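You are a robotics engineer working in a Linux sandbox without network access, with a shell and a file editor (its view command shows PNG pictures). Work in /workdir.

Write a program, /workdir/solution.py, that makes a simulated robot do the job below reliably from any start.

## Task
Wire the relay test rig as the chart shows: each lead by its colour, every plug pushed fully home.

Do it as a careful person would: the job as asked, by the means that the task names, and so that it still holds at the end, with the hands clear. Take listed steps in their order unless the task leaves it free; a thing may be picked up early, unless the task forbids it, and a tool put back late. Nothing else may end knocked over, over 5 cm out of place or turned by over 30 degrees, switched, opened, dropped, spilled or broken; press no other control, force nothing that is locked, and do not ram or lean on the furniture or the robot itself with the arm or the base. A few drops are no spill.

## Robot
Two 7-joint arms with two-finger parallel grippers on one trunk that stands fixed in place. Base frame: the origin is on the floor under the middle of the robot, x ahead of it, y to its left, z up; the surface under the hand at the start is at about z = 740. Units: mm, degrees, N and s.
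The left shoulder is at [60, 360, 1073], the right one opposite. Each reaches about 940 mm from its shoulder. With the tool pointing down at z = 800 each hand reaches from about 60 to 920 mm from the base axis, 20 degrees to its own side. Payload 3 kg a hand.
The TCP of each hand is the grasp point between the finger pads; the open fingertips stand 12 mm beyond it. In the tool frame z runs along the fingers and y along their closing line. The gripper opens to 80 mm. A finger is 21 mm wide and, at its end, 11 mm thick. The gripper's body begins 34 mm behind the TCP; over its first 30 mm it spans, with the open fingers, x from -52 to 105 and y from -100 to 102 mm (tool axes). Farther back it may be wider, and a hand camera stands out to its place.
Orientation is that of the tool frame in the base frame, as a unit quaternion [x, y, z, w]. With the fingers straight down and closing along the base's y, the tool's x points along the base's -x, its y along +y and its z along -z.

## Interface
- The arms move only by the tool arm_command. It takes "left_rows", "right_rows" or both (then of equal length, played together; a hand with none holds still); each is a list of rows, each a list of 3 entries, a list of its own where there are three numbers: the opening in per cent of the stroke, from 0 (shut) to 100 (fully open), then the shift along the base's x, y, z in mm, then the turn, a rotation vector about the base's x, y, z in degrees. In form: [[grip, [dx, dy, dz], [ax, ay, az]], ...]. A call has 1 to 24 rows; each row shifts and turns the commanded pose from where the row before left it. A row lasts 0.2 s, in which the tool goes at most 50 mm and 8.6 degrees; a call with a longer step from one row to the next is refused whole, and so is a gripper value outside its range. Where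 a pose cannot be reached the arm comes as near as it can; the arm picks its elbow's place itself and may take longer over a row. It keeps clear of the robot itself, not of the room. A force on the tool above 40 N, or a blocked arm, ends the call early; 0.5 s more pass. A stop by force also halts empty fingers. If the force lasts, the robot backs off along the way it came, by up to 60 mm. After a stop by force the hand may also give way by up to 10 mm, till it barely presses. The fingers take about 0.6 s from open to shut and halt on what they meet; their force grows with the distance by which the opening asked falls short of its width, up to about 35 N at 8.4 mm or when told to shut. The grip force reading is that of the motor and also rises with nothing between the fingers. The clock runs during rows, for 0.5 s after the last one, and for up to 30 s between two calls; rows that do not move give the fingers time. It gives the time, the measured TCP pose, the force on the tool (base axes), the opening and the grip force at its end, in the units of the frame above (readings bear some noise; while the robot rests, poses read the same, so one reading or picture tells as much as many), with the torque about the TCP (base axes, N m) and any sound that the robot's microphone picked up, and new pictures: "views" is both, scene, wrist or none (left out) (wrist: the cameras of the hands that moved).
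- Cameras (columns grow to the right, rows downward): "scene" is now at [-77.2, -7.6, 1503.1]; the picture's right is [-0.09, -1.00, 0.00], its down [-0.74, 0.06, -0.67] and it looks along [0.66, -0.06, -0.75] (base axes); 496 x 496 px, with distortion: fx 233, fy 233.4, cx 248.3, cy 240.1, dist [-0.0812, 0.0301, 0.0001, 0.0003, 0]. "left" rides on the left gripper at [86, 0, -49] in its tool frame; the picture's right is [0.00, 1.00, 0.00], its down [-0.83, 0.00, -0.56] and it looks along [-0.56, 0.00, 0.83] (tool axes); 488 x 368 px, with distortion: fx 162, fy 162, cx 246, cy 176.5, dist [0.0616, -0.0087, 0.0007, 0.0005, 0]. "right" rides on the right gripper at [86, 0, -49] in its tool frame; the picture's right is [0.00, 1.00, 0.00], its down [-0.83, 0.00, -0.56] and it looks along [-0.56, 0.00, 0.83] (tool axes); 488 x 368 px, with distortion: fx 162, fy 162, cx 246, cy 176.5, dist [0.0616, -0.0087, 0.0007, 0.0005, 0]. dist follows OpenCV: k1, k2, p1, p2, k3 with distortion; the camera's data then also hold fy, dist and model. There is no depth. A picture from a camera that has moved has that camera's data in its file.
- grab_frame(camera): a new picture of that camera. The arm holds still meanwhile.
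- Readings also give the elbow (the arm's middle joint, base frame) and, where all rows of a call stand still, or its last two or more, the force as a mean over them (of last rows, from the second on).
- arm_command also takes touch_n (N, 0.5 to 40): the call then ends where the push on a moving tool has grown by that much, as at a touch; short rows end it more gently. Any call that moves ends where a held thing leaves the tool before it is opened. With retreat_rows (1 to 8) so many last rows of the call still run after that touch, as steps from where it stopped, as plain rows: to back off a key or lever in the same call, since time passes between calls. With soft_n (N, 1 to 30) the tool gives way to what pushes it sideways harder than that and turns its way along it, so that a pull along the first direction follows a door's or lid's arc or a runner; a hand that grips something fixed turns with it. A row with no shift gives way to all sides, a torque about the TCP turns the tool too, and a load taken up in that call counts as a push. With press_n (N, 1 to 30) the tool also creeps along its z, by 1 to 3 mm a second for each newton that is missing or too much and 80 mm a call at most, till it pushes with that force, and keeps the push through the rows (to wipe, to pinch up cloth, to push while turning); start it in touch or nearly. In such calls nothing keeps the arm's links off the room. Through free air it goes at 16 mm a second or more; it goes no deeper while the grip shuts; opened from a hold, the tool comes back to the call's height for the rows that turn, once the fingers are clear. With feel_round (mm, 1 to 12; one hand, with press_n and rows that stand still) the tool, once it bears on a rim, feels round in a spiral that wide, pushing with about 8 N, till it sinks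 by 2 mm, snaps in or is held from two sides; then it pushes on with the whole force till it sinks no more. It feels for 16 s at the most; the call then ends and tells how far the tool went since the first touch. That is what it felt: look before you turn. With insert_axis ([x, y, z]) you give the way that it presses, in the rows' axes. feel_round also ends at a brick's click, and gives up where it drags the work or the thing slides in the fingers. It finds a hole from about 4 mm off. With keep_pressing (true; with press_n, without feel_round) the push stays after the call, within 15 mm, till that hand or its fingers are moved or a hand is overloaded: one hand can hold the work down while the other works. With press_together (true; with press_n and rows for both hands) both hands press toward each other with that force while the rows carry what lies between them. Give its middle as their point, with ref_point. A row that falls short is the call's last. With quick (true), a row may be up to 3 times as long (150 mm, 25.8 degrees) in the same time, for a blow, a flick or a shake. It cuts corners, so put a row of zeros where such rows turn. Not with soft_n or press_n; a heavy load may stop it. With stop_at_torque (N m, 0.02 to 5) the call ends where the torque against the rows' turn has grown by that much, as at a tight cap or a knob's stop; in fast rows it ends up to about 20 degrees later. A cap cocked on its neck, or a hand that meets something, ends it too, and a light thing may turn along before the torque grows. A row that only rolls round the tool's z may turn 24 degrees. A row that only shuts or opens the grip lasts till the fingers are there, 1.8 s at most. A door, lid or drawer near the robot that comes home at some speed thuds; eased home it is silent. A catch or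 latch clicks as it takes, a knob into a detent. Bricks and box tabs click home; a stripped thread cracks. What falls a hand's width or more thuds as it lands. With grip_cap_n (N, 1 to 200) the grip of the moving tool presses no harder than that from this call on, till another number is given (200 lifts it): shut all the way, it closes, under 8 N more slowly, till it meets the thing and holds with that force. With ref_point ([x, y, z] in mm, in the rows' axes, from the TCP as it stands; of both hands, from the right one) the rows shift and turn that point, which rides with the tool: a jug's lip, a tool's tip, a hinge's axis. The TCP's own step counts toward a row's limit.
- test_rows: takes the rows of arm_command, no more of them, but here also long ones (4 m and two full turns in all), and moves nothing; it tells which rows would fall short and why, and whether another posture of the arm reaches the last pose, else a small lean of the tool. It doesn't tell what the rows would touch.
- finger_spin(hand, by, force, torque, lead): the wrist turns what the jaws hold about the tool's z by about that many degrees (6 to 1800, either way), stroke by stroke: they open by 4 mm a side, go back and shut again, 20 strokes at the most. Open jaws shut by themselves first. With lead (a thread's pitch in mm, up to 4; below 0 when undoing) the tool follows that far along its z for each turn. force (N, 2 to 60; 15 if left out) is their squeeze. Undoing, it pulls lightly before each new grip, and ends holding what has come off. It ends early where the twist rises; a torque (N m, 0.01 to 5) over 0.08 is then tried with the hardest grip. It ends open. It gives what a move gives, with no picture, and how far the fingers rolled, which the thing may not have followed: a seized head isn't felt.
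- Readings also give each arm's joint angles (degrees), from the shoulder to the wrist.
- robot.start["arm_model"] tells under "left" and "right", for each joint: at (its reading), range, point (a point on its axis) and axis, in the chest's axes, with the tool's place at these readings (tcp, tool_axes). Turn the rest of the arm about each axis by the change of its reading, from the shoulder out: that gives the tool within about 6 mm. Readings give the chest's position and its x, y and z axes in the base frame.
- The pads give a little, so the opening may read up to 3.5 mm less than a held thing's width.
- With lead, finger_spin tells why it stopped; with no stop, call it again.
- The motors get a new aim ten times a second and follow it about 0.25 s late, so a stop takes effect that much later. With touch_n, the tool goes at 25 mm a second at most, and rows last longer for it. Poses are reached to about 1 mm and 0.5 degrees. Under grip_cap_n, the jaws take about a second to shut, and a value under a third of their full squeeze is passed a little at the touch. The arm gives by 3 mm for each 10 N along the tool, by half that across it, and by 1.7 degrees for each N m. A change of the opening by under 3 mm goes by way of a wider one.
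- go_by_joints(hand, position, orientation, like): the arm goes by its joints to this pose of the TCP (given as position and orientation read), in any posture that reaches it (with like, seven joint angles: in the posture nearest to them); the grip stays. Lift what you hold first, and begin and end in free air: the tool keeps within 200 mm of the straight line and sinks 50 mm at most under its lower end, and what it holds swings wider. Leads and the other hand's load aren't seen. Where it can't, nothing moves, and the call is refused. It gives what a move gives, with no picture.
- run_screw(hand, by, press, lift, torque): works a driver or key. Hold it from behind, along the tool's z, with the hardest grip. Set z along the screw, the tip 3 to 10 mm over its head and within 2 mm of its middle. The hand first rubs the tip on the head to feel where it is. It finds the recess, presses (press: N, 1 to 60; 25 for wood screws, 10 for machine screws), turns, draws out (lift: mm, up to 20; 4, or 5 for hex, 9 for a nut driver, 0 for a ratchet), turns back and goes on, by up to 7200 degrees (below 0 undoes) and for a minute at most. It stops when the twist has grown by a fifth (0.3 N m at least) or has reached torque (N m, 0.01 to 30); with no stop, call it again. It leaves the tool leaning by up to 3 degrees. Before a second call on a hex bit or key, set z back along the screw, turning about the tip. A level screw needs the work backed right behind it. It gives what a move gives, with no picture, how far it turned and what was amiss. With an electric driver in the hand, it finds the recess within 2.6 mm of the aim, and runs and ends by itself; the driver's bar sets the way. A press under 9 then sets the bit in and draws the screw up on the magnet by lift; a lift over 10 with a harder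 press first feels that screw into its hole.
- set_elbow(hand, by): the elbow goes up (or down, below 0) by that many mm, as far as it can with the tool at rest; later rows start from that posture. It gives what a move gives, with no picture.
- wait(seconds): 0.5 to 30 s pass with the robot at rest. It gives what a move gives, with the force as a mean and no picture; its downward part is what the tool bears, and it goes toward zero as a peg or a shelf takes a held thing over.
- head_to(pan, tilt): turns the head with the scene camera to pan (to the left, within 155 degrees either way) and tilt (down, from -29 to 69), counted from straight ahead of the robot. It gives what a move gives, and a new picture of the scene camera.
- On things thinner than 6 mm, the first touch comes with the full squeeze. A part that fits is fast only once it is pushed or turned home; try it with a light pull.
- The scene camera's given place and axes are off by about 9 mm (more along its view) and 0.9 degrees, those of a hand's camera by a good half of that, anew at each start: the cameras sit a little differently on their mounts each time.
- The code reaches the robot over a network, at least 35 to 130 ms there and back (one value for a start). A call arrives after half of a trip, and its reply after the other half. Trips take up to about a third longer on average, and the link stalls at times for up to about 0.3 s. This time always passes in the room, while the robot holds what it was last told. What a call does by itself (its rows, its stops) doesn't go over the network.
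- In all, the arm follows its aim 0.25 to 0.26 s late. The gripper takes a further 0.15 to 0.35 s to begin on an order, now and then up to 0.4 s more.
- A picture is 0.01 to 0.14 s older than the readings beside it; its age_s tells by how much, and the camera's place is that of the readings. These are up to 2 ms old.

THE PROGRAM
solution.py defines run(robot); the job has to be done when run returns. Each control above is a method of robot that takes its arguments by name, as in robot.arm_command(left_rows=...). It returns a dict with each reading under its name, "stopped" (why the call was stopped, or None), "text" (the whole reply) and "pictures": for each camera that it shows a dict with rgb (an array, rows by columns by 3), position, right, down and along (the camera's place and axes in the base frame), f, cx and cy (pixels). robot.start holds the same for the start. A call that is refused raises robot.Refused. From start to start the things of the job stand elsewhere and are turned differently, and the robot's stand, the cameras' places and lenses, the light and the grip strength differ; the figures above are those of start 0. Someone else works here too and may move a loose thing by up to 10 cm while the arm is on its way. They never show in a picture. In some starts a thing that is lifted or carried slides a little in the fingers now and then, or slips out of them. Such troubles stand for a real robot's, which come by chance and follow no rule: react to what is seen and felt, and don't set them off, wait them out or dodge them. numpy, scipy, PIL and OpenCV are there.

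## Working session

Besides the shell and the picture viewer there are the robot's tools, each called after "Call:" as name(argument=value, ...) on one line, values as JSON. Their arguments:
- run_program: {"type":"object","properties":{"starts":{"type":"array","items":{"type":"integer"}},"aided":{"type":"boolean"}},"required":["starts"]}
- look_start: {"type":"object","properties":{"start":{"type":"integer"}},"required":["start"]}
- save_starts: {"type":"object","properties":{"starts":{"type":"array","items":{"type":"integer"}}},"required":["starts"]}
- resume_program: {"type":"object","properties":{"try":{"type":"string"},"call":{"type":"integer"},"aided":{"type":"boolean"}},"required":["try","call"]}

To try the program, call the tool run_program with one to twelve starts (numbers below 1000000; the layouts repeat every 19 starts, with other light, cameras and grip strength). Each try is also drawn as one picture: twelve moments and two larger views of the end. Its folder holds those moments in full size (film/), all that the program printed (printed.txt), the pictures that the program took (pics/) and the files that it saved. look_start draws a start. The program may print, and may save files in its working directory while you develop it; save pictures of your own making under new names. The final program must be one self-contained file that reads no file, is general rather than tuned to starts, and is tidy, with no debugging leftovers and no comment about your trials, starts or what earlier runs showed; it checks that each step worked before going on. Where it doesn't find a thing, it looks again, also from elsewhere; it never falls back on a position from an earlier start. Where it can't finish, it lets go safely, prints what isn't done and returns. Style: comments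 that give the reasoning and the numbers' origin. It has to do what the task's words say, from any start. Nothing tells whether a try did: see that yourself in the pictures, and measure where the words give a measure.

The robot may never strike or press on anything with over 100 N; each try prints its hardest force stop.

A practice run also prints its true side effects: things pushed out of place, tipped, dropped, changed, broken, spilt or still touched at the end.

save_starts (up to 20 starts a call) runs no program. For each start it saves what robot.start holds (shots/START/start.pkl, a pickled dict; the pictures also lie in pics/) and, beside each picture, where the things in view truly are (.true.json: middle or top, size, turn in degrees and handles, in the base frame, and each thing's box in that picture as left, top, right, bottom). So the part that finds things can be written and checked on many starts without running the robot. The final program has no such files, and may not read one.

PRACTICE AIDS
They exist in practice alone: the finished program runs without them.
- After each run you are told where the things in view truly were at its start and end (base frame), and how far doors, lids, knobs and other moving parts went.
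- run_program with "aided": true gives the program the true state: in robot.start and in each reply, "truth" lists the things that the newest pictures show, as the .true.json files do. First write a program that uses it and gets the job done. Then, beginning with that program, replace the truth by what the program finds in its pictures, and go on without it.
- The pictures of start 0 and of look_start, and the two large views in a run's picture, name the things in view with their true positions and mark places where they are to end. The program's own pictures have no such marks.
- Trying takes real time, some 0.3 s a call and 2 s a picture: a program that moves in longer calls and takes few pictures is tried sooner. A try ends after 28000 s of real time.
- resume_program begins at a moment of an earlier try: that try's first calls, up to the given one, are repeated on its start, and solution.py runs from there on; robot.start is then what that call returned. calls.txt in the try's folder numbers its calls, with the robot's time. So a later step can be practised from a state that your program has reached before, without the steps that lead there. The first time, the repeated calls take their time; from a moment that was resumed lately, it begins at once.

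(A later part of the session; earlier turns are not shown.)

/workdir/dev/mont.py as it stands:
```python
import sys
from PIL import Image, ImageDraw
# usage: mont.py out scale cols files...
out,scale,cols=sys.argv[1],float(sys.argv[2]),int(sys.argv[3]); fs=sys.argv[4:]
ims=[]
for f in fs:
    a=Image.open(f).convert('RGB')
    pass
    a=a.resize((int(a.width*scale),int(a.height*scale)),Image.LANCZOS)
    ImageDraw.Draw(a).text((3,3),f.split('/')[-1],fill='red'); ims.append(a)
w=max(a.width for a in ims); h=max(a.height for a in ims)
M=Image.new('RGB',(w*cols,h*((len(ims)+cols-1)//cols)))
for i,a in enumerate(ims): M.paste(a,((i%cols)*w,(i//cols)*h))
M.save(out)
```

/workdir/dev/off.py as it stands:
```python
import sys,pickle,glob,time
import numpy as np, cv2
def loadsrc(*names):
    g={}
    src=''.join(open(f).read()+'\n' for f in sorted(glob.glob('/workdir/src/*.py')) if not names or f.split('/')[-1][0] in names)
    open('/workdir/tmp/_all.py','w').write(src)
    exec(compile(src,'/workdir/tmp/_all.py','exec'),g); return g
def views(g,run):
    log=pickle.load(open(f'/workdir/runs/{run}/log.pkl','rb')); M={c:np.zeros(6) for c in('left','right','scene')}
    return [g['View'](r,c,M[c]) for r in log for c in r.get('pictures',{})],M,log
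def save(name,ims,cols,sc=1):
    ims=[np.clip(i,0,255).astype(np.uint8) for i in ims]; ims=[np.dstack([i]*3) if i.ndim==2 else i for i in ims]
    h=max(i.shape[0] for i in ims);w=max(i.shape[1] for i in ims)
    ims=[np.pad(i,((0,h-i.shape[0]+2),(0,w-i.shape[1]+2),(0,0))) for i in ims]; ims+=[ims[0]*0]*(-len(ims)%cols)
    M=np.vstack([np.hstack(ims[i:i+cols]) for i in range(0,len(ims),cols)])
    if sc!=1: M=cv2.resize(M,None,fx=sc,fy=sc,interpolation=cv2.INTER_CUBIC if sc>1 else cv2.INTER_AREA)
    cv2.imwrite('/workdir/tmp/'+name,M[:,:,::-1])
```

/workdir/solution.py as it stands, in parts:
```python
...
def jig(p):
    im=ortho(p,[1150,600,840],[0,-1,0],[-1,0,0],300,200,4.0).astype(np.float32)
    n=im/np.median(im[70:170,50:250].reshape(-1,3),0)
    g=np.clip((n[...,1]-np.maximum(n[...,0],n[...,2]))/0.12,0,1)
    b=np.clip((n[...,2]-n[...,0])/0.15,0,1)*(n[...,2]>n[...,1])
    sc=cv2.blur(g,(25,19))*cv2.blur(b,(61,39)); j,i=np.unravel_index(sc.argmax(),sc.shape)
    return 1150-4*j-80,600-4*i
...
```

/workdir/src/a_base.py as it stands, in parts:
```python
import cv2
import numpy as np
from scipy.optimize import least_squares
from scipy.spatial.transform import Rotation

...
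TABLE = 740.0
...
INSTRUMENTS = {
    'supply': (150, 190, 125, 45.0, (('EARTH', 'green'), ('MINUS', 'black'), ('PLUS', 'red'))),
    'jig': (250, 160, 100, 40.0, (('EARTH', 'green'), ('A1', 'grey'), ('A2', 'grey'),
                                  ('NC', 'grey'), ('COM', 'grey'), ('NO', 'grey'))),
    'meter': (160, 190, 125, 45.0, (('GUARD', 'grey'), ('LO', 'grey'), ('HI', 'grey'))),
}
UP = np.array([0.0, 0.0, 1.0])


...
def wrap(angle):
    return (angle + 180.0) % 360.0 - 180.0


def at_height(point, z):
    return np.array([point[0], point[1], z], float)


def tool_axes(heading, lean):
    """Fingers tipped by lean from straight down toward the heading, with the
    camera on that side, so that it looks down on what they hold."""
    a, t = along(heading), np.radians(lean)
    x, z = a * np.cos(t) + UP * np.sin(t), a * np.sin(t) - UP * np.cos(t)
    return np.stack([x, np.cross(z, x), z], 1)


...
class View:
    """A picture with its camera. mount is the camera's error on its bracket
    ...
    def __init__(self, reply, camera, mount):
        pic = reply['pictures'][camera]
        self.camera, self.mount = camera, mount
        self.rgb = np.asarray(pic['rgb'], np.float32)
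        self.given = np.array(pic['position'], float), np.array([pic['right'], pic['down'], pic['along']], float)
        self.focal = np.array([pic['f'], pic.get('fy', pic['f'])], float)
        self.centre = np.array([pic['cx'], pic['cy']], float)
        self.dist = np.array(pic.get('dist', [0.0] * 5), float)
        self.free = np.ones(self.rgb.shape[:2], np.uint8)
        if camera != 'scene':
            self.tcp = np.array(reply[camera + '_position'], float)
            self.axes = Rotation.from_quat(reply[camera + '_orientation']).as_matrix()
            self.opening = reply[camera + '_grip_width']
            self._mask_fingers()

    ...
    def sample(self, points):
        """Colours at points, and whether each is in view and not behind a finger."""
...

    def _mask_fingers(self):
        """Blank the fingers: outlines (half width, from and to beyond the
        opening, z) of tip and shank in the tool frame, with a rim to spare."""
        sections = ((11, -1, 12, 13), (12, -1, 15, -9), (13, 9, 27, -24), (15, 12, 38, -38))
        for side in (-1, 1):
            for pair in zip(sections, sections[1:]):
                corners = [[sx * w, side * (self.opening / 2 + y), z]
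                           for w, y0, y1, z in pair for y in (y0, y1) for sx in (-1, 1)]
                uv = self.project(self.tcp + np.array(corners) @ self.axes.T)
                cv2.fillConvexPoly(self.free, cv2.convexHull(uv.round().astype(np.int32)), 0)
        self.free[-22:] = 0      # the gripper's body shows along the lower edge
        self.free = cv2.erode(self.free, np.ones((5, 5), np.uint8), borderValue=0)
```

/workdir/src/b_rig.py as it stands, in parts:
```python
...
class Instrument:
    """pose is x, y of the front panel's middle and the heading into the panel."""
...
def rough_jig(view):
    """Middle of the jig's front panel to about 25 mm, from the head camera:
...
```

View /workdir/tmp/a.png

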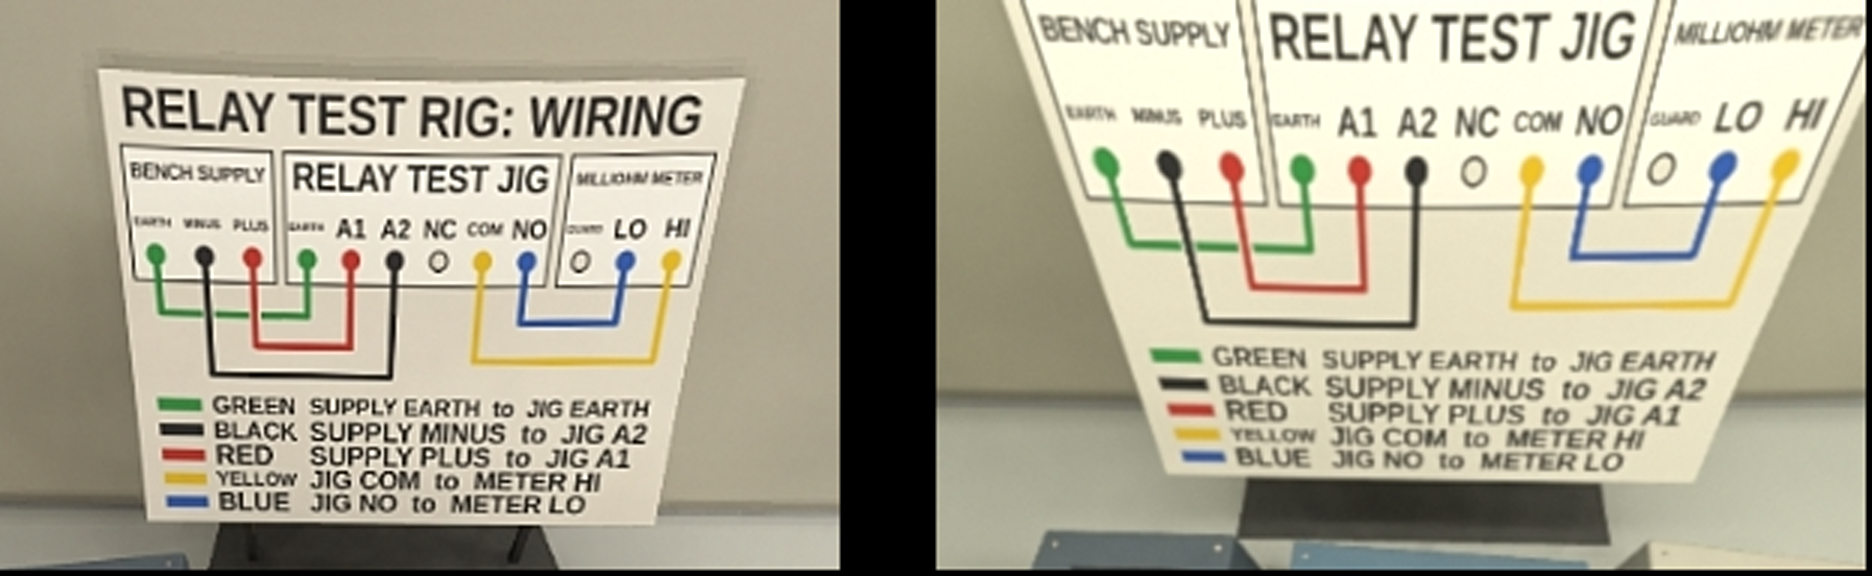

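```bash
cd /workdir/src && python - <<'EOF'
s=open('a_base.py').read()
s=s.replace("import cv2\n","from collections import namedtuple\n\nimport cv2\n")
s=s.replace("""UP = np.array([0.0, 0.0, 1.0])
""","""# A plug, from the shoulder where the pin leaves its six-sided body.
PIN, BODY, BOOT, PLUG_RADIUS = 18.0, 34.0, 8.0, 6.0
CABLE = 410.0
COLOURS = ('green', 'black', 'red', 'yellow', 'blue')
UP = np.array([0.0, 0.0, 1.0])
""")
s=s.replace("""        self.free = np.ones(self.rgb.shape[:2], np.uint8)
        if camera""","""        self.free = np.ones(self.rgb.shape[:2], np.uint8)
        if camera""")
s=s.replace("self._mask_fingers()","self.mask_fingers()").replace("def _mask_fingers(self):","def mask_fingers(self):")
s=s.replace("""        for side in (-1, 1):
            for pair""","""        self.free[:] = 1
        for side in (-1, 1):
            for pair""")
s+='''

def colour_shares(ratio):
    """Per lead colour, how much of each pixel it covers (0 to 1). ratio is the
    picture divided by its pale background, which takes out cast and shade."""
    top = ratio.max(-1)
    chroma = top - ratio.min(-1)
    r, g, b = np.moveaxis(ratio, -1, 0)
    hue = np.degrees(np.arctan2(np.sqrt(3) * (g - b), 2 * r - g - b))
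    vivid = np.clip((chroma / top - 0.15) / 0.3, 0, 1) * np.clip((chroma - 0.05) / 0.08, 0, 1)
    shares = {colour: vivid * (np.abs(wrap(hue - middle)) < width) for colour, middle, width in
              (('red', -3, 25), ('yellow', 47, 25), ('green', 130, 42), ('blue', 222, 35))}
    shares['black'] = np.clip((0.72 - top) / 0.25, 0, 1) * np.clip(1 - 1.5 * vivid, 0, 1)
    return shares
'''
open('a_base.py','w').write(s)
EOF
cat > c_chart.py <<'EOF'

# ---------------------------------------------------------------------------
# The chart
# ---------------------------------------------------------------------------
def read_chart(view, jig):
    """{colour: its two (instrument, terminal number)}, or None if unreadable.

    The chart draws all twelve terminals in one row: a dot in the lead's colour
    where one goes, a ring where none does. A reading counts only if the twelve
    marks are evenly spread and show each colour exactly twice."""
    step = 1.5
    # Seen on an upright plane about where the chart stands, the row is straight.
    z, y = np.meshgrid(np.arange(1350, 850, -step), jig.pose[1] + np.arange(400, -400, -step), indexing='ij')
    rgb, seen = view.sample(np.stack([np.full_like(y, jig.pose[0] + 260), y, z], -1))
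    paper = cv2.blur(cv2.dilate(cv2.blur(rgb, (5, 5)), np.ones((21, 21), np.uint8)), (21, 21))
    ratio = rgb / paper
    ink = cv2.GaussianBlur(np.clip(1 - ratio.min(-1), 0, 1) * seen, (0, 0), 3.0)
    shares = colour_shares(cv2.blur(ratio, (3, 3)))
    peaks = np.argwhere((ink >= cv2.dilate(ink, np.ones((5, 5), np.uint8))) & (ink > 0.15))
    if len(peaks) < 12:
        return None
    table = np.array([shares[c][tuple(peaks.T)] for c in COLOURS])
    kind = np.where(table.max(0) > 0.6, table.argmax(0), len(COLOURS))
    strength = ink[tuple(peaks.T)]
    terminals = [(name, k) for name, spec in INSTRUMENTS.items() for k in range(len(spec[-1]))]
    # The gap between two instruments is a fifth wider than that inside one.
    slots = np.cumsum([1.2 if k == 0 else 1.0 for _, k in terminals])
    slots = (slots - slots[0]) / (slots[-1] - slots[0])
    span = peaks[None] - peaks[:, None]
    wide = (span[..., 1] * step > 240) & (span[..., 1] * step < 480) & (np.abs(span[..., 0]) < 0.15 * span[..., 1])
    first, last = np.nonzero(wide)
    miss, nearest = cKDTree(peaks).query(peaks[first, None] + slots[:, None] * span[first, last, None])
    counts = (kind[nearest][..., None] == np.arange(len(COLOURS))).sum(1)
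    valid = (miss.max(1) < 0.033 * span[first, last, 1]) & (counts == 2).all(1)
    if not valid.any():
        return None
    row = kind[nearest[np.where(valid, strength[nearest].sum(1) - 0.03 * miss.sum(1), -np.inf).argmax()]]
    return {colour: [terminals[n] for n in np.flatnonzero(row == c)] for c, colour in enumerate(COLOURS)}
EOF
sed -i 's/from scipy.spatial.transform/from scipy.spatial import cKDTree\nfrom scipy.spatial.transform/' a_base.py
cat > e_arm.py <<'EOF'

# ---------------------------------------------------------------------------
# The arms
# ---------------------------------------------------------------------------
LEAN = 44.0             # the palm just clears the table, the camera the lids (38 to 50 works)
HIGH = TABLE + 150.0    # with the TCP here the whole hand passes over the instruments
Pose = namedtuple('Pose', 'point heading lean', defaults=(LEAN,))
# Joint angles with the elbow swung outward by about 55 degrees. With it straight
# up, joint 5 reaches its end when the fingers point at the panels.
ELBOW_OUT = [-85.0, 57.0, 90.0, 143.0, -105.0, 80.0, -60.0]


def lifted(pose, z):
    return pose._replace(point=at_height(pose.point, z))


class Arm:
    """One arm. It keeps the commanded pose itself, since rows count from that
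    and the measured one lags it by a millimetre or two."""

    def __init__(self, robot, side):
        self.robot, self.side = robot, side
        self.sign = 1 if side == 'left' else -1
        self.mount = np.zeros(6)
        self.reply = robot.start
        self.opening = self.read('grip_width')
        self.aim = Pose(None, 180.0 * self.sign, 0.0)
        self.resync()
        self.home = Pose(np.array([540.0, 560.0 * self.sign, TABLE + 340]), 60.0 * self.sign)

    def read(self, name):
        return np.array(self.reply[f'{self.side}_{name}'], float)

    def resync(self):
        """After a stop, the commanded pose is where the tool is."""
        self.axes = Rotation.from_quat(self.read('orientation')).as_matrix()
        x, y, z = self.axes.T
        heading = np.degrees(np.arctan2(y[0], -y[1]))
        self.aim = Pose(self.read('position'), self.aim.heading + wrap(heading - self.aim.heading),
                        np.degrees(np.arctan2(x[2], -z[2])))

    def _rows(self, poses, mm, degrees):
        rows, last, point, axes = [], self.aim, self.aim.point, self.axes
        for pose in poses:
            turn = np.hypot(pose.heading - last.heading, pose.lean - last.lean)
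            count = int(np.ceil(max(np.linalg.norm(pose.point - last.point) / mm, turn / degrees, 1)))
            for t in np.arange(1, count + 1) / count:
                p, heading, lean = (a + t * (b - a) for a, b in zip(last, pose))
                new = tool_axes(heading, lean)
                twist = Rotation.from_matrix(new @ axes.T).as_rotvec(degrees=True)
                parts = int(np.ceil(max(np.linalg.norm(twist), 1) / (1.07 * degrees)))
                rows += [self._row((p - point) / parts, twist / parts)] * parts
                point, axes = p, new
            last = pose
        return rows

    def _row(self, shift=np.zeros(3), twist=np.zeros(3)):
        return [float(np.clip(self.opening / 0.8, 0, 100)), shift.tolist(), twist.tolist()]

    def _command(self, rows, **options):
        """Runs rows; False if they were cut short."""
        self.reply = self.robot.arm_command(**{self.side + '_rows': rows}, **options)
        whole = not self.reply['stopped'] and 'out of reach' not in self.reply['text']
        if not whole:
            self.resync()
        return whole

    def test(self, *poses):
        """What test_rows says against this way; empty if it is in reach."""
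        rows = self._rows(poses, 1000.0, 90.0)
        text = self.robot.test_rows(**{self.side + '_rows': rows})['text']
        return '' if 'every row' in text else text

    def move(self, *poses, mm=45.0, rest=0, **options):
        """Goes through the poses, then stands for rest rows. False if cut short."""
        rows = self._rows(poses, mm, 8.0) + [self._row()] * rest
        for n in range(0, len(rows), 24):
            if not self._command(rows[n:n + 24], **options):
                return False
        if poses:
            self.aim = poses[-1]
            self.axes = tool_axes(self.aim.heading, self.aim.lean)
        return True

    def look(self):
        """A picture from the hand, which must be at rest."""
        self.move(rest=1, views='wrist')
        return View(self.reply, self.side, self.mount)

    def jump(self, pose):
        """Goes by the joints, into the posture with the elbow out."""
        axes = tool_axes(pose.heading, pose.lean)
        try:
            self.reply = self.robot.go_by_joints(
                hand=self.side, position=pose.point.tolist(),
                orientation=Rotation.from_matrix(axes).as_quat().tolist(), like=ELBOW_OUT)
        except self.robot.Refused:
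            return False
        self.aim, self.axes = pose, axes
        if self.reply['stopped']:
            self.resync()
        return not self.reply['stopped']

    def ways(self, pose):
        """Ways over the instruments to a pose: straight, then with the turn made
        well away from the shoulder, where the arm has most freedom."""
        start, end = lifted(self.aim, max(self.aim.point[2], HIGH)), lifted(pose, max(pose.point[2], HIGH))
        yield [start, end, pose]
        for hub in ([500.0, 60.0 * self.sign, HIGH + 30], [560.0, 250.0 * self.sign, HIGH + 60]):
            yield [start, Pose(np.array(hub), start.heading), Pose(np.array(hub), end.heading), end, pose]

    def travel(self, pose, rest=1):
        """Takes the empty hand to a pose; False if there is no way."""
        verdict = ''
        for way in self.ways(pose):
            verdict = self.test(*way)
            if not verdict:
                return self.move(*way, rest=rest)
        if 'no clear posture' in verdict:
            return False
        # On a way by the joints the tool may sink 50 mm and swing: go higher for it.
        self.move(lifted(self.aim, max(self.aim.point[2], HIGH + 100)))
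        return (self.jump(lifted(pose, max(pose.point[2], HIGH + 100))) and not self.test(pose)
                and self.move(pose, rest=rest))

    def park(self):
        """Out to its own side, clear of the other arm and of the head's view."""
        if np.linalg.norm(self.aim.point - self.home.point) > 10:
            self.travel(self.home._replace(heading=float(np.clip(self.aim.heading * self.sign, 60, 100)) * self.sign), 0)
            self.jump(self.home)
EOF
cat > ../dev/e8.py <<'EOF'

import pickle,time
class Rec:
    def __init__(s,r): s.r=r; s.log=[]; s.start=r.start; s.Refused=r.Refused
    def __getattr__(s,n):
        f=getattr(s.r,n)
        def g(**k):
            rep=f(**k)
            if n!='test_rows':
                s.log.append(rep)
                if rep['stopped'] or 'out of reach' in rep['text']: print('  !',n,rep['stopped'],[l[:160] for l in rep['text'].split('\n') if 'reach' in l])
            elif 'every row' not in rep['text']: print('  ?',rep['text'][:170])
            return rep
        return g
def run(robot):
    robot=Rec(robot)
    F=rough_jig(View(robot.start,'scene',np.zeros(6)))
    arms=[Arm(robot,s) for s in ('left','right')]
    for a in arms: a.park()
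    for a in arms:
        s=a.sign
        for dx,dy,z,h,l in ((-160,130,900,80,44),(-160,-10,900,60,44),(-130,20,885,-25,44),(-140,190,885,25,44))+(((-20,30,1080,0,80),) if s>0 else ()):
            ok=a.travel(Pose(np.array([F[0]+dx,F[1]+s*dy,z]),s*h,l))
            if ok: a.look()
            print(a.side,ok,a.read('joint angles').round().astype(int).tolist(),a.reply['time'],(a.read('position')-a.aim.point).round(1))
        a.park()
    pickle.dump(robot.log,open('log.pkl','wb'))
EOF
cat a_base.py b_rig.py c_chart.py e_arm.py ../dev/e8.py > ../solution.py; cd ../dev; python - <<'EOF'
from off import *
g=loadsrc('a','b','c'); globals().update(g)
for run,F in(('010_start16',(514,-25,0)),('008_start0',(602,37,0))):
    V,M,log=views(g,run); a=[v for v in V if v.camera!='scene' and v.tcp[2]>1050][0]
    t=time.time();print(read_chart(a,Instrument('jig',F)),time.time()-t)
EOF
```

```text
{'green': [('supply', 0), ('jig', 0)], 'black': [('supply', 1), ('jig', 2)], 'red': [('supply', 2), ('jig', 1)], 'yellow': [('jig', 4), ('meter', 2)], 'blue': [('jig', 5), ('meter', 1)]} 0.12388920783996582
{'green': [('supply', 0), ('jig', 0)], 'black': [('supply', 1), ('jig', 2)], 'red': [('supply', 2), ('jig', 1)], 'yellow': [('jig', 4), ('meter', 2)], 'blue': [('jig', 5), ('meter', 1)]} 0.11523771286010742
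```

Call:
run_program(starts=[9], aided=true)

```text
start 9: the program ran to its end; ended at 64 s after 39 calls; force stops 0; side effects: none; picture: runs/011_start9/film.png
truly, at the start (base frame, mm): red test lead middle [284.0, -67.0, 742.0]; red banana plug middle [289.0, 170.0, 746.0], turned -156.0 degrees; red banana plug middle [278.0, -304.0, 746.0], turned 32.0 degrees; blue test lead middle [337.0, -68.0, 742.0]; blue banana plug middle [356.0, 168.0, 746.0], turned -17.0 degrees; blue banana plug middle [319.0, -304.0, 746.0], turned 28.0 degrees; green test lead middle [444.0, -104.0, 742.0]; green banana plug middle [447.0, 133.0, 746.0], turned -106.0 degrees; green banana plug middle [436.0, -341.0, 746.0], turned 121.0 degrees; yellow test lead middle [404.0, 71.0, 742.0]; yellow banana plug middle [382.0, 307.0, 746.0], turned -148.0 degrees; yellow banana plug middle [425.0, -165.0, 746.0], turned 135.0 degrees; black test lead middle [467.0, 23.0, 742.0]; black banana plug middle [461.0, 260.0, 746.0], turned -19.0 degrees; black banana plug middle [474.0, -214.0, 746.0], turned 25.0 degrees; bench supply middle [614.0, 204.0, 802.0], turned -87.0 degrees
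truly, at the end (base frame, mm): red test lead middle [284.0, -67.0, 742.0]; red banana plug middle [289.0, 170.0, 746.0], turned -156.0 degrees; red banana plug middle [278.0, -304.0, 746.0], turned 32.0 degrees; blue test lead middle [337.0, -68.0, 742.0]; blue banana plug middle [356.0, 168.0, 746.0], turned -17.0 degrees; blue banana plug middle [319.0, -304.0, 746.0], turned 28.0 degrees; green test lead middle [444.0, -104.0, 742.0]; green banana plug middle [447.0, 133.0, 746.0], turned -106.0 degrees; green banana plug middle [436.0, -341.0, 746.0], turned 121.0 degrees; yellow test lead middle [404.0, 71.0, 742.0]; yellow banana plug middle [382.0, 307.0, 746.0], turned -148.0 degrees; yellow banana plug middle [425.0, -165.0, 746.0], turned 135.0 degrees; black test lead middle [467.0, 23.0, 742.0]; black banana plug middle [461.0, 260.0, 746.0], turned -19.0 degrees; black banana plug middle [474.0, -214.0, 746.0], turned 25.0 degrees; milliohm meter middle [637.0, -282.0, 802.0], turned -103.0 degrees
left True [-62, -17, 117, 139, -18, 65, -36] 21.3 [-0.9  0.5 -1.6]
left True [-65, -30, 128, 122, -14, 64, -49] 24.3 [-1.1 -1.4  0.2]
left True [-72, -16, 121, 140, -137, 10, -16] 28.7 [-0.3 -1.  -0.6]
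left True [-84, 13, 125, 163, -90, 50, -36] 32.8 [0.2 0.7 0.5]
left True [-80, 9, 133, 142, -114, 62, -44] 36.4 [-0.9  0.8  1.4]
right True [-60, -6, 110, 146, -30, 65, -30] 45.7 [-2.1 -2.5 -1.6]
right True [-62, -23, 124, 132, -20, 60, -46] 48.7 [-1.2 -2.1 -2. ]
right True [-68, -8, 112, 147, -143, 14, -16] 53.2 [ 0.  -0.3 -0.1]
right True [-48, -55, 86, 155, -124, -17, 17] 57.5 [-0.3  0.3  0.1]
```

```bash
cd /workdir && cat runs/011_start9/printed.txt; cut -c1-150 runs/011_start9/calls.txt | head -60; python dev/mont.py tmp/a.png 1 4 $(ls runs/011_start9/pics/*.png | tail -n +4)
```

```text
left True [-62, -17, 117, 139, -18, 65, -36] 21.3 [-0.9  0.5 -1.6]
left True [-65, -30, 128, 122, -14, 64, -49] 24.3 [-1.1 -1.4  0.2]
left True [-72, -16, 121, 140, -137, 10, -16] 28.7 [-0.3 -1.  -0.6]
left True [-84, 13, 125, 163, -90, 50, -36] 32.8 [0.2 0.7 0.5]
left True [-80, 9, 133, 142, -114, 62, -44] 36.4 [-0.9  0.8  1.4]
right True [-60, -6, 110, 146, -30, 65, -30] 45.7 [-2.1 -2.5 -1.6]
right True [-62, -23, 124, 132, -20, 60, -46] 48.7 [-1.2 -2.1 -2. ]
right True [-68, -8, 112, 147, -143, 14, -16] 53.2 [ 0.  -0.3 -0.1]
right True [-48, -55, 86, 155, -124, -17, 17] 57.5 [-0.3  0.3  0.1]
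1 0.1 s test_rows
2 3.6 s arm_command
3 8.2 s go_by_joints
4 8.3 s test_rows
5 11.8 s arm_command
6 16.7 s go_by_joints
7 16.8 s test_rows
8 20.4 s arm_command
9 21.3 s arm_command
10 21.4 s test_rows
11 23.5 s arm_command
12 24.3 s arm_command
13 24.4 s test_rows
14 27.9 s arm_command
15 28.7 s arm_command
16 28.8 s test_rows
17 31.9 s arm_command
18 32.8 s arm_command
19 32.9 s test_rows
20 35.5 s arm_command
21 36.4 s arm_command
22 36.5 s test_rows
23 40.3 s arm_command
24 41.3 s go_by_joints
25 41.4 s test_rows
26 44.9 s arm_command
27 45.7 s arm_command
28 45.8 s test_rows
29 47.9 s arm_command
30 48.7 s arm_command
31 48.9 s test_rows
32 52.4 s arm_command
33 53.2 s arm_command
34 53.4 s test_rows
35 56.6 s arm_command
36 57.5 s arm_command
37 57.6 s test_rows
38 60.7 s arm_command
39 64.4 s go_by_joints
```

View /workdir/tmp/a.png

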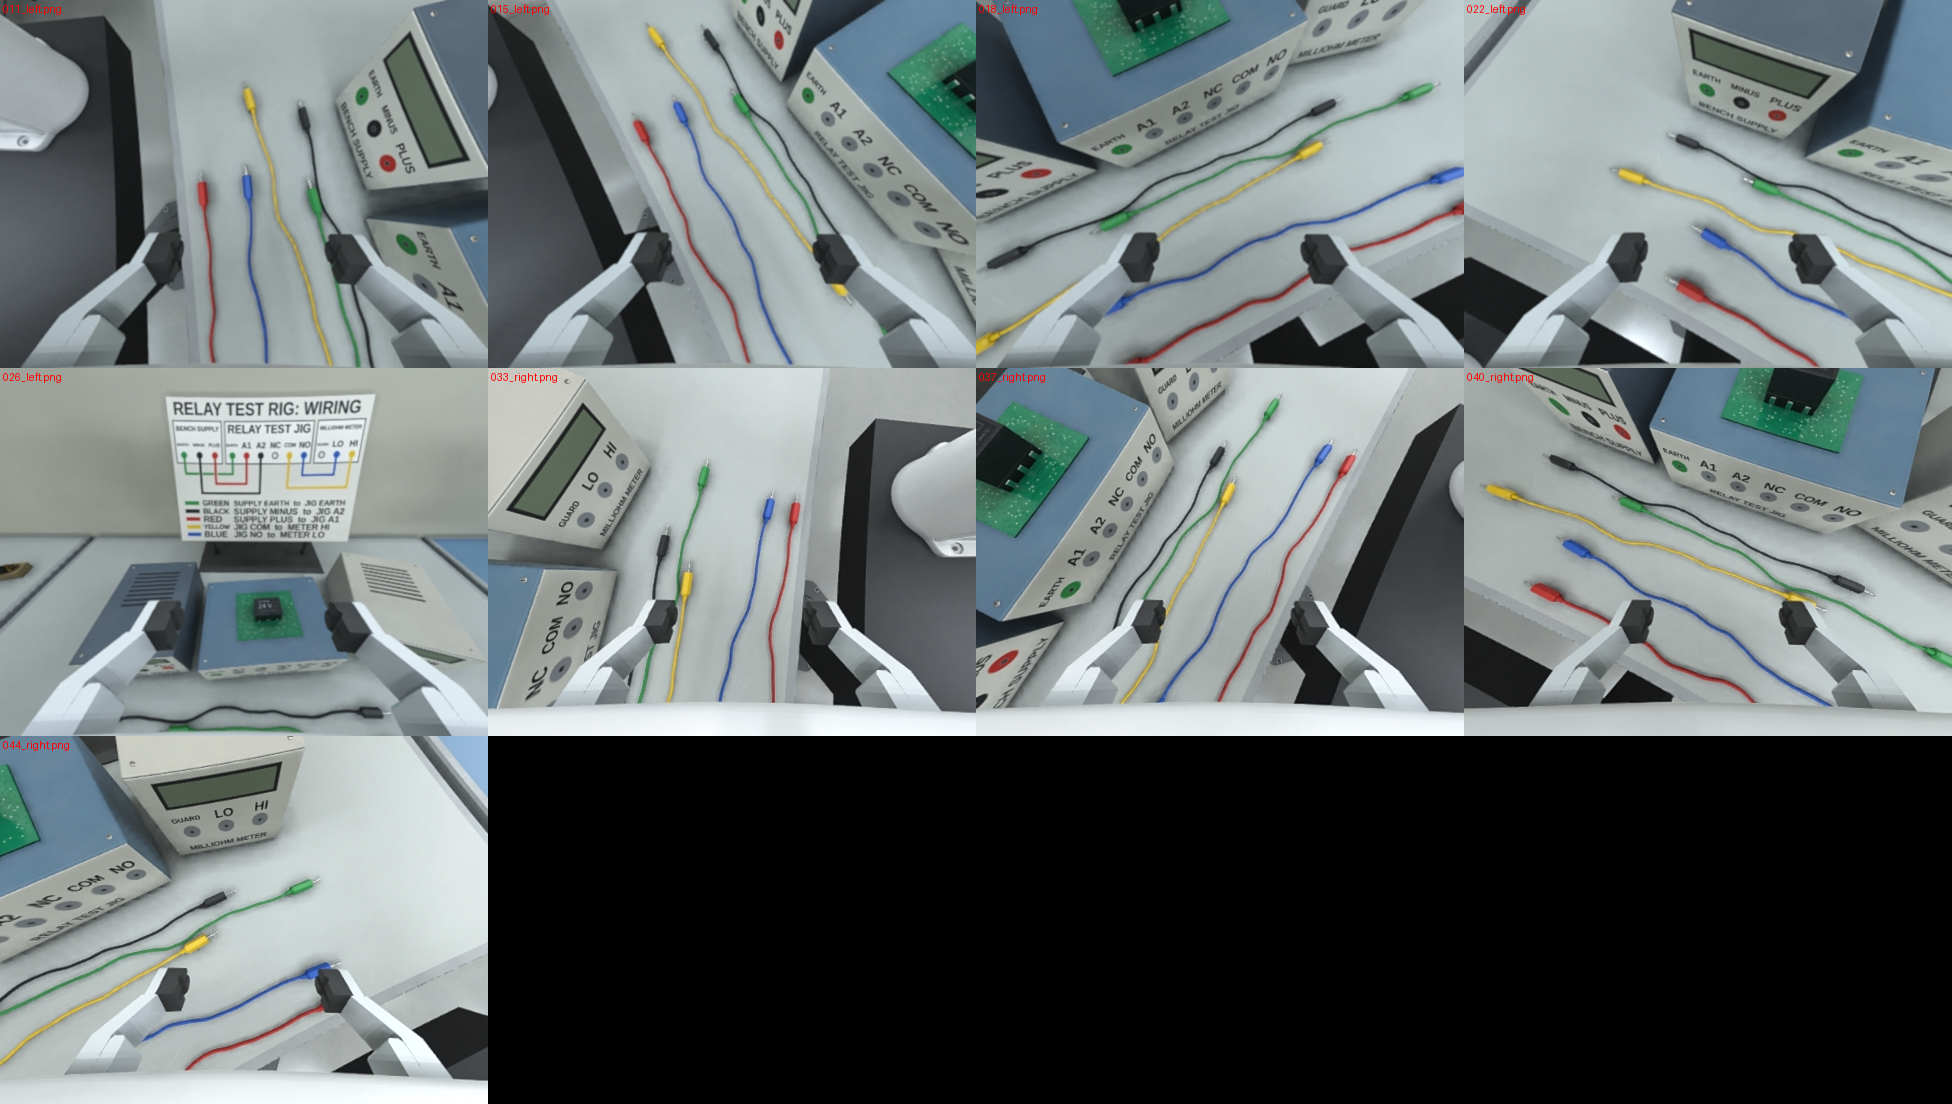

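```bash
cd /workdir/src && sed -i 's/self.free\[-22:\] = 0 /self.free[-36:] = 0 /' a_base.py && python - <<'EOF'
s=open('e_arm.py').read()
i=s.index("    def ways(self, pose):")
s=s[:i]+'''    def follow(self, *poses, **options):
        """Moves only if the whole way is in reach."""
        return not self.test(*poses) and self.move(*poses, **options)

    def travel(self, pose, rest=1):
        """Takes the empty hand over the instruments to a pose; False if there is no way.

        Long rows let the elbow drift inward, so long ways go by the joints. On
        those the tool may sink by 50 mm and swing, hence the extra height."""
        start, end = lifted(self.aim, max(self.aim.point[2], HIGH)), lifted(pose, max(pose.point[2], HIGH))
        near = np.linalg.norm(pose.point - self.aim.point) < 260 and self.read('joint angles')[1] > 35
        if near and self.follow(start, end, pose, rest=rest):
            return True
        if 'no clear posture' in self.test(pose):
            return False
        if self.aim.point[2] < HIGH + 70 and not self.follow(lifted(self.aim, HIGH + 80)):
            self.move(start)
        # Close to the shoulder the arm can only get there with the fingers turned outward.
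        for outward in (0, 35, 70):
            above = lifted(pose, max(pose.point[2], HIGH + 80))._replace(heading=pose.heading + outward * self.sign)
            if self.jump(above) and (np.allclose(above.point, pose.point) and not outward
                                     or self.follow(end, pose, rest=rest)):
                return True
        return self.follow(lifted(self.aim, max(self.aim.point[2], HIGH)), end, pose, rest=rest)

    def park(self):
        """Out to its own side, clear of the other arm and of the head's view."""
        if np.linalg.norm(self.aim.point - self.home.point) > 10:
            if abs(self.aim.heading) > 130:
                self.follow(lifted(self.aim, max(self.aim.point[2], HIGH)), self.home._replace(heading=100.0 * self.sign))
            if not self.travel(self.home) or self.read('joint angles')[1] < 35:
                self.jump(self.home)
'''
s=s.replace("""        except self.robot.Refused:
            return False""","""        except self.robot.Refused:
            return False""")
open('e_arm.py','w').write(s)
s=open('../dev/e8.py').read()
s=s.replace("            rep=f(**k)\n","""            try: rep=f(**k)
            except s.Refused as e:
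                print('  refused',n,np.round(k.get('position',0)),str(e)[:100]); raise
""")
s=s.replace("print(a.side,ok,a.read('joint angles').round().astype(int).tolist(),a.reply['time'],(a.read('position')-a.aim.point).round(1))","print(a.side,ok,a.read('joint angles').round().astype(int).tolist(),a.reply['time'],file=F_)")
s=s.replace("    robot=Rec(robot)\n","    robot=Rec(robot); F_=open('q.txt','w')\n").replace("    pickle.dump","    F_.close(); pickle.dump")
open('../dev/e8.py','w').write(s)
EOF
cat a_base.py b_rig.py c_chart.py e_arm.py ../dev/e8.py > ../solution.py
```

```text
(no output)
```

Call:
run_program(starts=[13,14,18,8,15,10], aided=true)

```text
start 13: the program ran to its end; ended at 60 s after 47 calls; force stops 0; side effects: none; picture: runs/012_start13/film.png
truly, at the start (base frame, mm): red test lead middle [496.0, 14.0, 742.0]; red banana plug middle [484.0, 251.0, 746.0], turned -152.0 degrees; red banana plug middle [508.0, -223.0, 746.0], turned 36.0 degrees; blue test lead middle [589.0, 123.0, 742.0]; blue banana plug middle [639.0, 355.0, 746.0], turned -18.0 degrees; blue banana plug middle [541.0, -109.0, 746.0], turned 10.0 degrees; green test lead middle [596.0, -78.0, 742.0]; green banana plug middle [610.0, 159.0, 746.0], turned -14.0 degrees; green banana plug middle [580.0, -314.0, 746.0], turned 136.0 degrees; yellow test lead middle [621.0, 0.0, 742.0]; yellow banana plug middle [616.0, 237.0, 746.0], turned -144.0 degrees; yellow banana plug middle [627.0, -237.0, 746.0], turned 111.0 degrees; black test lead middle [683.0, 29.0, 742.0]; black banana plug middle [668.0, 265.0, 746.0], turned -17.0 degrees; black banana plug middle [702.0, -207.0, 746.0], turned 17.0 degrees; bench supply middle [810.0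, 212.0, 802.0], turned -85.0 degrees
truly, at the end (base frame, mm): red test lead middle [496.0, 14.0, 742.0]; red banana plug middle [484.0, 251.0, 746.0], turned -152.0 degrees; red banana plug middle [508.0, -223.0, 746.0], turned 36.0 degrees; blue test lead middle [589.0, 123.0, 742.0]; blue banana plug middle [639.0, 355.0, 746.0], turned -18.0 degrees; blue banana plug middle [541.0, -109.0, 746.0], turned 10.0 degrees; green test lead middle [596.0, -78.0, 742.0]; green banana plug middle [610.0, 159.0, 746.0], turned -14.0 degrees; green banana plug middle [580.0, -314.0, 746.0], turned 136.0 degrees; yellow test lead middle [621.0, 0.0, 742.0]; yellow banana plug middle [616.0, 237.0, 746.0], turned -144.0 degrees; yellow banana plug middle [627.0, -237.0, 746.0], turned 111.0 degrees; black test lead middle [683.0, 29.0, 742.0]; black banana plug middle [668.0, 265.0, 746.0], turned -17.0 degrees; black banana plug middle [702.0, -207.0, 746.0], turned 17.0 degrees

start 14: the program ran to its end; ended at 58 s after 47 calls; force stops 0; side effects: none; picture: runs/012_start14/film.png
truly, at the start (base frame, mm): red test lead middle [578.0, -70.0, 743.0]; red banana plug middle [539.0, 159.0, 747.0], turned 117.0 degrees; red banana plug middle [578.0, -306.0, 746.0], turned 13.0 degrees; blue test lead middle [586.0, 155.0, 743.0]; blue banana plug middle [588.0, 390.0, 746.0], turned -151.0 degrees; blue banana plug middle [646.0, -65.0, 747.0], turned -56.0 degrees; green test lead middle [619.0, -9.0, 742.0]; green banana plug middle [628.0, 229.0, 746.0], turned -159.0 degrees; green banana plug middle [609.0, -245.0, 746.0], turned 133.0 degrees; yellow test lead middle [660.0, -9.0, 742.0]; yellow banana plug middle [673.0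, 227.0, 746.0], turned -154.0 degrees; yellow banana plug middle [647.0, -246.0, 746.0], turned 104.0 degrees; black test lead middle [729.0, 69.0, 742.0]; black banana plug middle [723.0, 306.0, 746.0], turned -19.0 degrees; black banana plug middle [737.0, -167.0, 746.0], turned 15.0 degrees; milliohm meter middle [890.0, -221.0, 802.0], turned -90.0 degrees
truly, at the end (base frame, mm): red test lead middle [578.0, -70.0, 743.0]; red banana plug middle [539.0, 159.0, 747.0], turned 117.0 degrees; red banana plug middle [578.0, -306.0, 746.0], turned 13.0 degrees; blue test lead middle [586.0, 155.0, 743.0]; blue banana plug middle [588.0, 390.0, 746.0], turned -151.0 degrees; blue banana plug middle [646.0, -65.0, 747.0], turned -56.0 degrees; green test lead middle [619.0, -9.0, 742.0]; green banana plug middle [628.0, 229.0, 746.0], turned -159.0 degrees; green banana plug middle [609.0, -245.0, 746.0], turned 133.0 degrees; yellow test lead middle [660.0, -9.0, 742.0]; yellow banana plug middle [673.0, 227.0, 746.0], turned -154.0 degrees; yellow banana plug middle [647.0, -246.0, 746.0], turned 104.0 degrees; black test lead middle [729.0, 69.0, 742.0]; black banana plug middle [723.0, 306.0, 746.0], turned -19.0 degrees; black banana plug middle [737.0, -167.0, 746.0], turned 15.0 degrees

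start 18: the program ran to its end; ended at 59 s after 47 calls; force stops 0; side effects: none; picture: runs/012_start18/film.png
truly, at the start (base frame, mm): red test lead middle [366.0, 44.0, 742.0]; red banana plug middle [364.0, 281.0, 746.0], turned -155.0 degrees; red banana plug middle [367.0, -193.0, 746.0], turned 37.0 degrees; blue test lead middle [466.0, 168.0, 742.0]; blue banana plug middle [470.0, 405.0, 746.0], turned -13.0 degrees; blue banana plug middle [464.0, -69.0, 746.0], turned 15.0 degrees; green test lead middle [417.0, -52.0, 742.0]; green banana plug middle [459.0, 182.0, 746.0], turned -162.0 degrees; green banana plug middle [374.0, -284.0, 746.0], turned 138.0 degrees; yellow test lead middle [518.0, 157.0, 745.0]; yellow banana plug middle [550.0, 391.0, 746.0], turned -28.0 degrees; yellow banana plug middle [459.0, -71.0, 759.0], turned 9.0 degrees; black test lead middle [502.0, 49.0, 742.0]; black banana plug middle [486.0, 286.0, 746.0], turned -26.0 degrees; black banana plug middle [519.0, -187.0, 746.0], turned 25.0 degrees; bench supply middle [673.0, 256.0, 802.0], turned -93.0 degrees
truly, at the end (base frame, mm): red test lead middle [366.0, 44.0, 742.0]; red banana plug middle [364.0, 281.0, 746.0], turned -155.0 degrees; red banana plug middle [367.0, -193.0, 746.0], turned 37.0 degrees; blue test lead middle [466.0, 168.0, 742.0]; blue banana plug middle [470.0, 405.0, 746.0], turned -13.0 degrees; green test lead middle [417.0, -52.0, 742.0]; green banana plug middle [459.0, 182.0, 746.0], turned -162.0 degrees; green banana plug middle [374.0, -284.0, 746.0], turned 138.0 degrees; yellow test lead middle [518.0, 157.0, 745.0]; yellow banana plug middle [550.0, 391.0, 746.0], turned -28.0 degrees; yellow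 banana plug middle [459.0, -71.0, 759.0], turned 9.0 degrees; black test lead middle [502.0, 49.0, 742.0]; black banana plug middle [486.0, 286.0, 746.0], turned -26.0 degrees; black banana plug middle [519.0, -187.0, 746.0], turned 25.0 degrees; bench supply middle [673.0, 256.0, 802.0], turned -93.0 degrees; milliohm meter middle [669.0, -252.0, 802.0], turned -117.0 degrees

start 8: the program ran to its end; ended at 65 s after 51 calls; force stops 0; side effects: none; picture: runs/012_start8/film.png
truly, at the start (base frame, mm): red test lead middle [299.0, -111.0, 742.0]; red banana plug middle [282.0, 126.0, 746.0], turned -151.0 degrees; red banana plug middle [316.0, -347.0, 746.0], turned 38.0 degrees; blue test lead middle [337.0, -151.0, 742.0]; blue banana plug middle [326.0, 86.0, 746.0], turned -10.0 degrees; blue banana plug middle [350.0, -388.0, 746.0], turned 36.0 degrees; green test lead middle [387.0, -231.0, 742.0]; green banana plug middle [381.0, 6.0, 746.0], turned -147.0 degrees; green banana plug middle [392.0, -468.0, 746.0], turned 145.0 degrees; yellow test lead middle [438.0, -25.0, 742.0]; yellow banana plug middle [460.0, 211.0, 746.0], turned -159.0 degrees; yellow banana plug middle [414.0, -261.0, 746.0], turned 124.0 degrees; black test lead middle [489.0, -229.0, 742.0]; black banana plug middle [492.0, 7.0, 746.0], turned -21.0 degrees; black banana plug middle [489.0, -467.0, 746.0], turned 13.0 degrees; bench supply middle [630.0, 115.0, 802.0], turned -93.0 degrees
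truly, at the end (base frame, mm): red test lead middle [299.0, -111.0, 742.0]; red banana plug middle [282.0, 126.0, 746.0], turned -151.0 degrees; red banana plug middle [316.0, -347.0, 746.0], turned 38.0 degrees; blue test lead middle [337.0, -151.0, 742.0]; blue banana plug middle [326.0, 86.0, 746.0], turned -10.0 degrees; blue banana plug middle [350.0, -388.0, 746.0], turned 36.0 degrees; green test lead middle [387.0, -231.0, 742.0]; green banana plug middle [381.0, 6.0, 746.0], turned -147.0 degrees; green banana plug middle [392.0, -468.0, 746.0], turned 145.0 degrees; yellow test lead middle [438.0, -25.0, 742.0]; yellow banana plug middle [460.0, 211.0, 746.0], turned -159.0 degrees; yellow banana plug middle [414.0, -261.0, 746.0], turned 124.0 degrees; black test lead middle [489.0, -229.0, 742.0]; black banana plug middle [492.0, 7.0, 746.0], turned -21.0 degrees; black banana plug middle [489.0, -467.0, 746.0], turned 13.0 degrees; milliohm meter middle [619.0, -362.0, 802.0], turned -97.0 degrees

start 15: the program ran to its end; ended at 57 s after 47 calls; force stops 0; side effects: none; picture: runs/012_start15/film.png
truly, at the start (base frame, mm): red test lead middle [380.0, -49.0, 742.0]; red banana plug middle [362.0, 187.0, 746.0], turned -108.0 degrees; red banana plug middle [393.0, -286.0, 746.0], turned 57.0 degrees; blue test lead middle [423.0, 119.0, 742.0]; blue banana plug middle [442.0, 352.0, 746.0], turned 2.0 degrees; blue banana plug middle [399.0, -113.0, 746.0], turned -175.0 degrees; green test lead middle [427.0, -42.0, 743.0]; green banana plug middle [379.0, 190.0, 746.0], turned 123.0 degrees; green banana plug middle [449.0, -277.0, 746.0], turned -173.0 degrees; yellow test lead middle [473.0, 28.0, 742.0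]; yellow banana plug middle [453.0, 264.0, 746.0], turned -151.0 degrees; yellow banana plug middle [493.0, -208.0, 746.0], turned 140.0 degrees; black test lead middle [517.0, -33.0, 742.0]; black banana plug middle [508.0, 204.0, 746.0], turned -17.0 degrees; black banana plug middle [527.0, -270.0, 746.0], turned 15.0 degrees; milliohm meter middle [684.0, -226.0, 802.0], turned -104.0 degrees
truly, at the end (base frame, mm): red test lead middle [380.0, -49.0, 742.0]; red banana plug middle [362.0, 187.0, 746.0], turned -108.0 degrees; red banana plug middle [393.0, -286.0, 746.0], turned 57.0 degrees; blue test lead middle [423.0, 119.0, 742.0]; blue banana plug middle [442.0, 352.0, 746.0], turned 2.0 degrees; blue banana plug middle [399.0, -113.0, 746.0], turned -175.0 degrees; green test lead middle [427.0, -42.0, 743.0]; green banana plug middle [379.0, 190.0, 746.0], turned 123.0 degrees; green banana plug middle [449.0, -277.0, 746.0], turned -173.0 degrees; yellow test lead middle [473.0, 28.0, 742.0]; yellow banana plug middle [453.0, 264.0, 746.0], turned -151.0 degrees; yellow banana plug middle [493.0, -208.0, 746.0], turned 140.0 degrees; black test lead middle [517.0, -33.0, 742.0]; black banana plug middle [508.0, 204.0, 746.0], turned -17.0 degrees; black banana plug middle [527.0, -270.0, 746.0], turned 15.0 degrees; bench supply middle [664.0, 261.0, 802.0], turned -95.0 degrees

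start 10: the program ran to its end; ended at 59 s after 47 calls; force stops 0; side effects: none; picture: runs/012_start10/film.png
truly, at the start (base frame, mm): red test lead middle [325.0, 125.0, 742.0]; red banana plug middle [323.0, 362.0, 746.0], turned -154.0 degrees; red banana plug middle [328.0, -112.0, 746.0], turned 34.0 degrees; blue test lead middle [388.0, 14.0, 742.0]; blue banana plug middle [379.0, 251.0, 746.0], turned -11.0 degrees; blue banana plug middle [400.0, -223.0, 746.0], turned 35.0 degrees; green test lead middle [479.0, -62.0, 743.0]; green banana plug middle [430.0, 169.0, 746.0], turned -169.0 degrees; green banana plug middle [549.0, -286.0, 746.0], turned -147.0 degrees; yellow test lead middle [517.0, -13.0, 742.0]; yellow banana plug middle [562.0, 219.0, 746.0], turned 72.0 degrees; yellow banana plug middle [486.0, -248.0, 746.0], turned 29.0 degrees; black test lead middle [549.0, 122.0, 742.0]; black banana plug middle [559.0, 358.0, 746.0], turned -30.0 degrees; black banana plug middle [527.0, -113.0, 746.0], turned -16.0 degrees; milliohm meter middle [665.0, -166.0, 802.0], turned -96.0 degrees
truly, at the end (base frame, mm): red test lead middle [325.0, 125.0, 742.0]; red banana plug middle [323.0, 362.0, 746.0], turned -154.0 degrees; red banana plug middle [328.0, -112.0, 746.0], turned 34.0 degrees; blue test lead middle [388.0, 14.0, 742.0]; blue banana plug middle [379.0, 251.0, 746.0], turned -11.0 degrees; blue banana plug middle [400.0, -223.0, 746.0], turned 35.0 degrees; green test lead middle [479.0, -62.0, 743.0]; green banana plug middle [430.0, 169.0, 746.0], turned -169.0 degrees; green banana plug middle [549.0, -286.0, 746.0], turned -147.0 degrees; yellow test lead middle [517.0, -13.0, 742.0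]; yellow banana plug middle [562.0, 219.0, 746.0], turned 72.0 degrees; yellow banana plug middle [486.0, -248.0, 746.0], turned 29.0 degrees; black test lead middle [549.0, 122.0, 742.0]; black banana plug middle [559.0, 358.0, 746.0], turned -30.0 degrees; black banana plug middle [527.0, -113.0, 746.0], turned -16.0 degrees; bench supply middle [689.0, 321.0, 802.0], turned -89.0 degrees
```

```bash
cd /workdir/runs; for d in 012*; do echo $d; cat $d/q.txt; done
```

```text
012_start10
left True [-46, 46, 84, 137, -74, 98, -17] 21.2
left True [-22, 50, 79, 127, -79, 100, -24] 24.1
left True [-61, 52, 79, 148, -135, 40, -83] 28.5
left True [-82, 46, 92, 160, -120, 66, -56] 32.0
left True [-72, 23, 104, 141, -137, 56, -47] 36.0
right True [-8, 52, 71, 110, -66, 106, -12] 44.5
right True [14, 59, 65, 92, -77, 108, -26] 47.5
right True [-23, 51, 70, 129, -123, 49, -76] 51.8
right True [-37, 40, 80, 142, -101, 73, -45] 55.3
012_start13
left True [-20, 54, 69, 107, -77, 104, -25] 22.1
left True [-2, 58, 66, 96, -85, 102, -37] 24.9
left True [-36, 56, 68, 122, -126, 38, -91] 29.1
left True [-49, 44, 74, 135, -111, 64, -58] 32.6
left True [-32, 43, 74, 114, -141, 63, -63] 36.2
right True [-18, 54, 69, 106, -76, 103, -25] 46.0
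right True [0, 59, 66, 94, -85, 103, -36] 48.8
right True [-34, 56, 67, 121, -124, 38, -91] 53.0
right True [-47, 43, 73, 135, -110, 64, -57] 56.5
012_start14
left True [-21, 56, 68, 103, -80, 103, -30] 21.1
left True [-3, 60, 65, 92, -88, 101, -41] 23.9
left True [-36, 59, 66, 116, -123, 34, -97] 28.1
left True [-48, 47, 71, 130, -113, 63, -62] 31.5
left True [-31, 47, 72, 108, -144, 59, -66] 35.2
right True [-11, 56, 64, 95, -78, 104, -30] 44.3
right True [6, 62, 62, 83, -87, 102, -42] 47.0
right True [-28, 58, 64, 112, -121, 36, -95] 51.2
right True [-39, 45, 68, 126, -109, 63, -60] 54.6
012_start15
left True [-34, 46, 81, 133, -69, 100, -12] 20.8
left True [-10, 50, 75, 120, -76, 101, -21] 23.6
left True [-50, 50, 79, 146, -131, 45, -78] 27.8
left True [-71, 44, 93, 159, -113, 71, -50] 31.2
left True [-57, 27, 99, 139, -133, 66, -51] 34.7
right True [-19, 48, 75, 122, -65, 102, -11] 42.9
right True [4, 54, 69, 107, -74, 104, -22] 45.7
right True [-34, 48, 75, 138, -126, 48, -74] 49.9
right True [-52, 39, 88, 152, -104, 72, -45] 53.3
012_start18
left True [-36, 45, 84, 136, -67, 98, -11] 20.7
left True [-11, 49, 76, 123, -74, 101, -19] 23.4
left True [-51, 49, 81, 150, -132, 47, -75] 27.6
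left True [-34, -10, 60, 160, -98, 25, -35] 32.1
left True [-58, 35, 103, 144, -134, 73, -56] 36.6
right True [-19, 46, 76, 125, -64, 101, -9] 44.7
right True [4, 53, 70, 109, -73, 104, -20] 47.4
right True [-34, 48, 77, 142, -127, 50, -72] 51.7
right True [-53, 40, 91, 155, -103, 73, -43] 55.1
012_start8
left True [-5, 57, 76, 114, -63, 110, -1] 22.4
left True [19, 62, 70, 93, -75, 113, -18] 25.4
left True [-18, 54, 76, 134, -122, 61, -71] 29.7
left True [-31, 46, 86, 147, -97, 86, -37] 33.2
left True [-18, 49, 88, 128, -132, 95, -63] 37.0
right True [-60, 43, 96, 152, -70, 95, -12] 45.1
right True [-29, 42, 86, 141, -72, 95, -17] 48.0
right True [26, -3, 6, 155, -163, 16, -11] 54.1
right True [-53, -30, 72, 163, -137, 5, 6] 60.4
```

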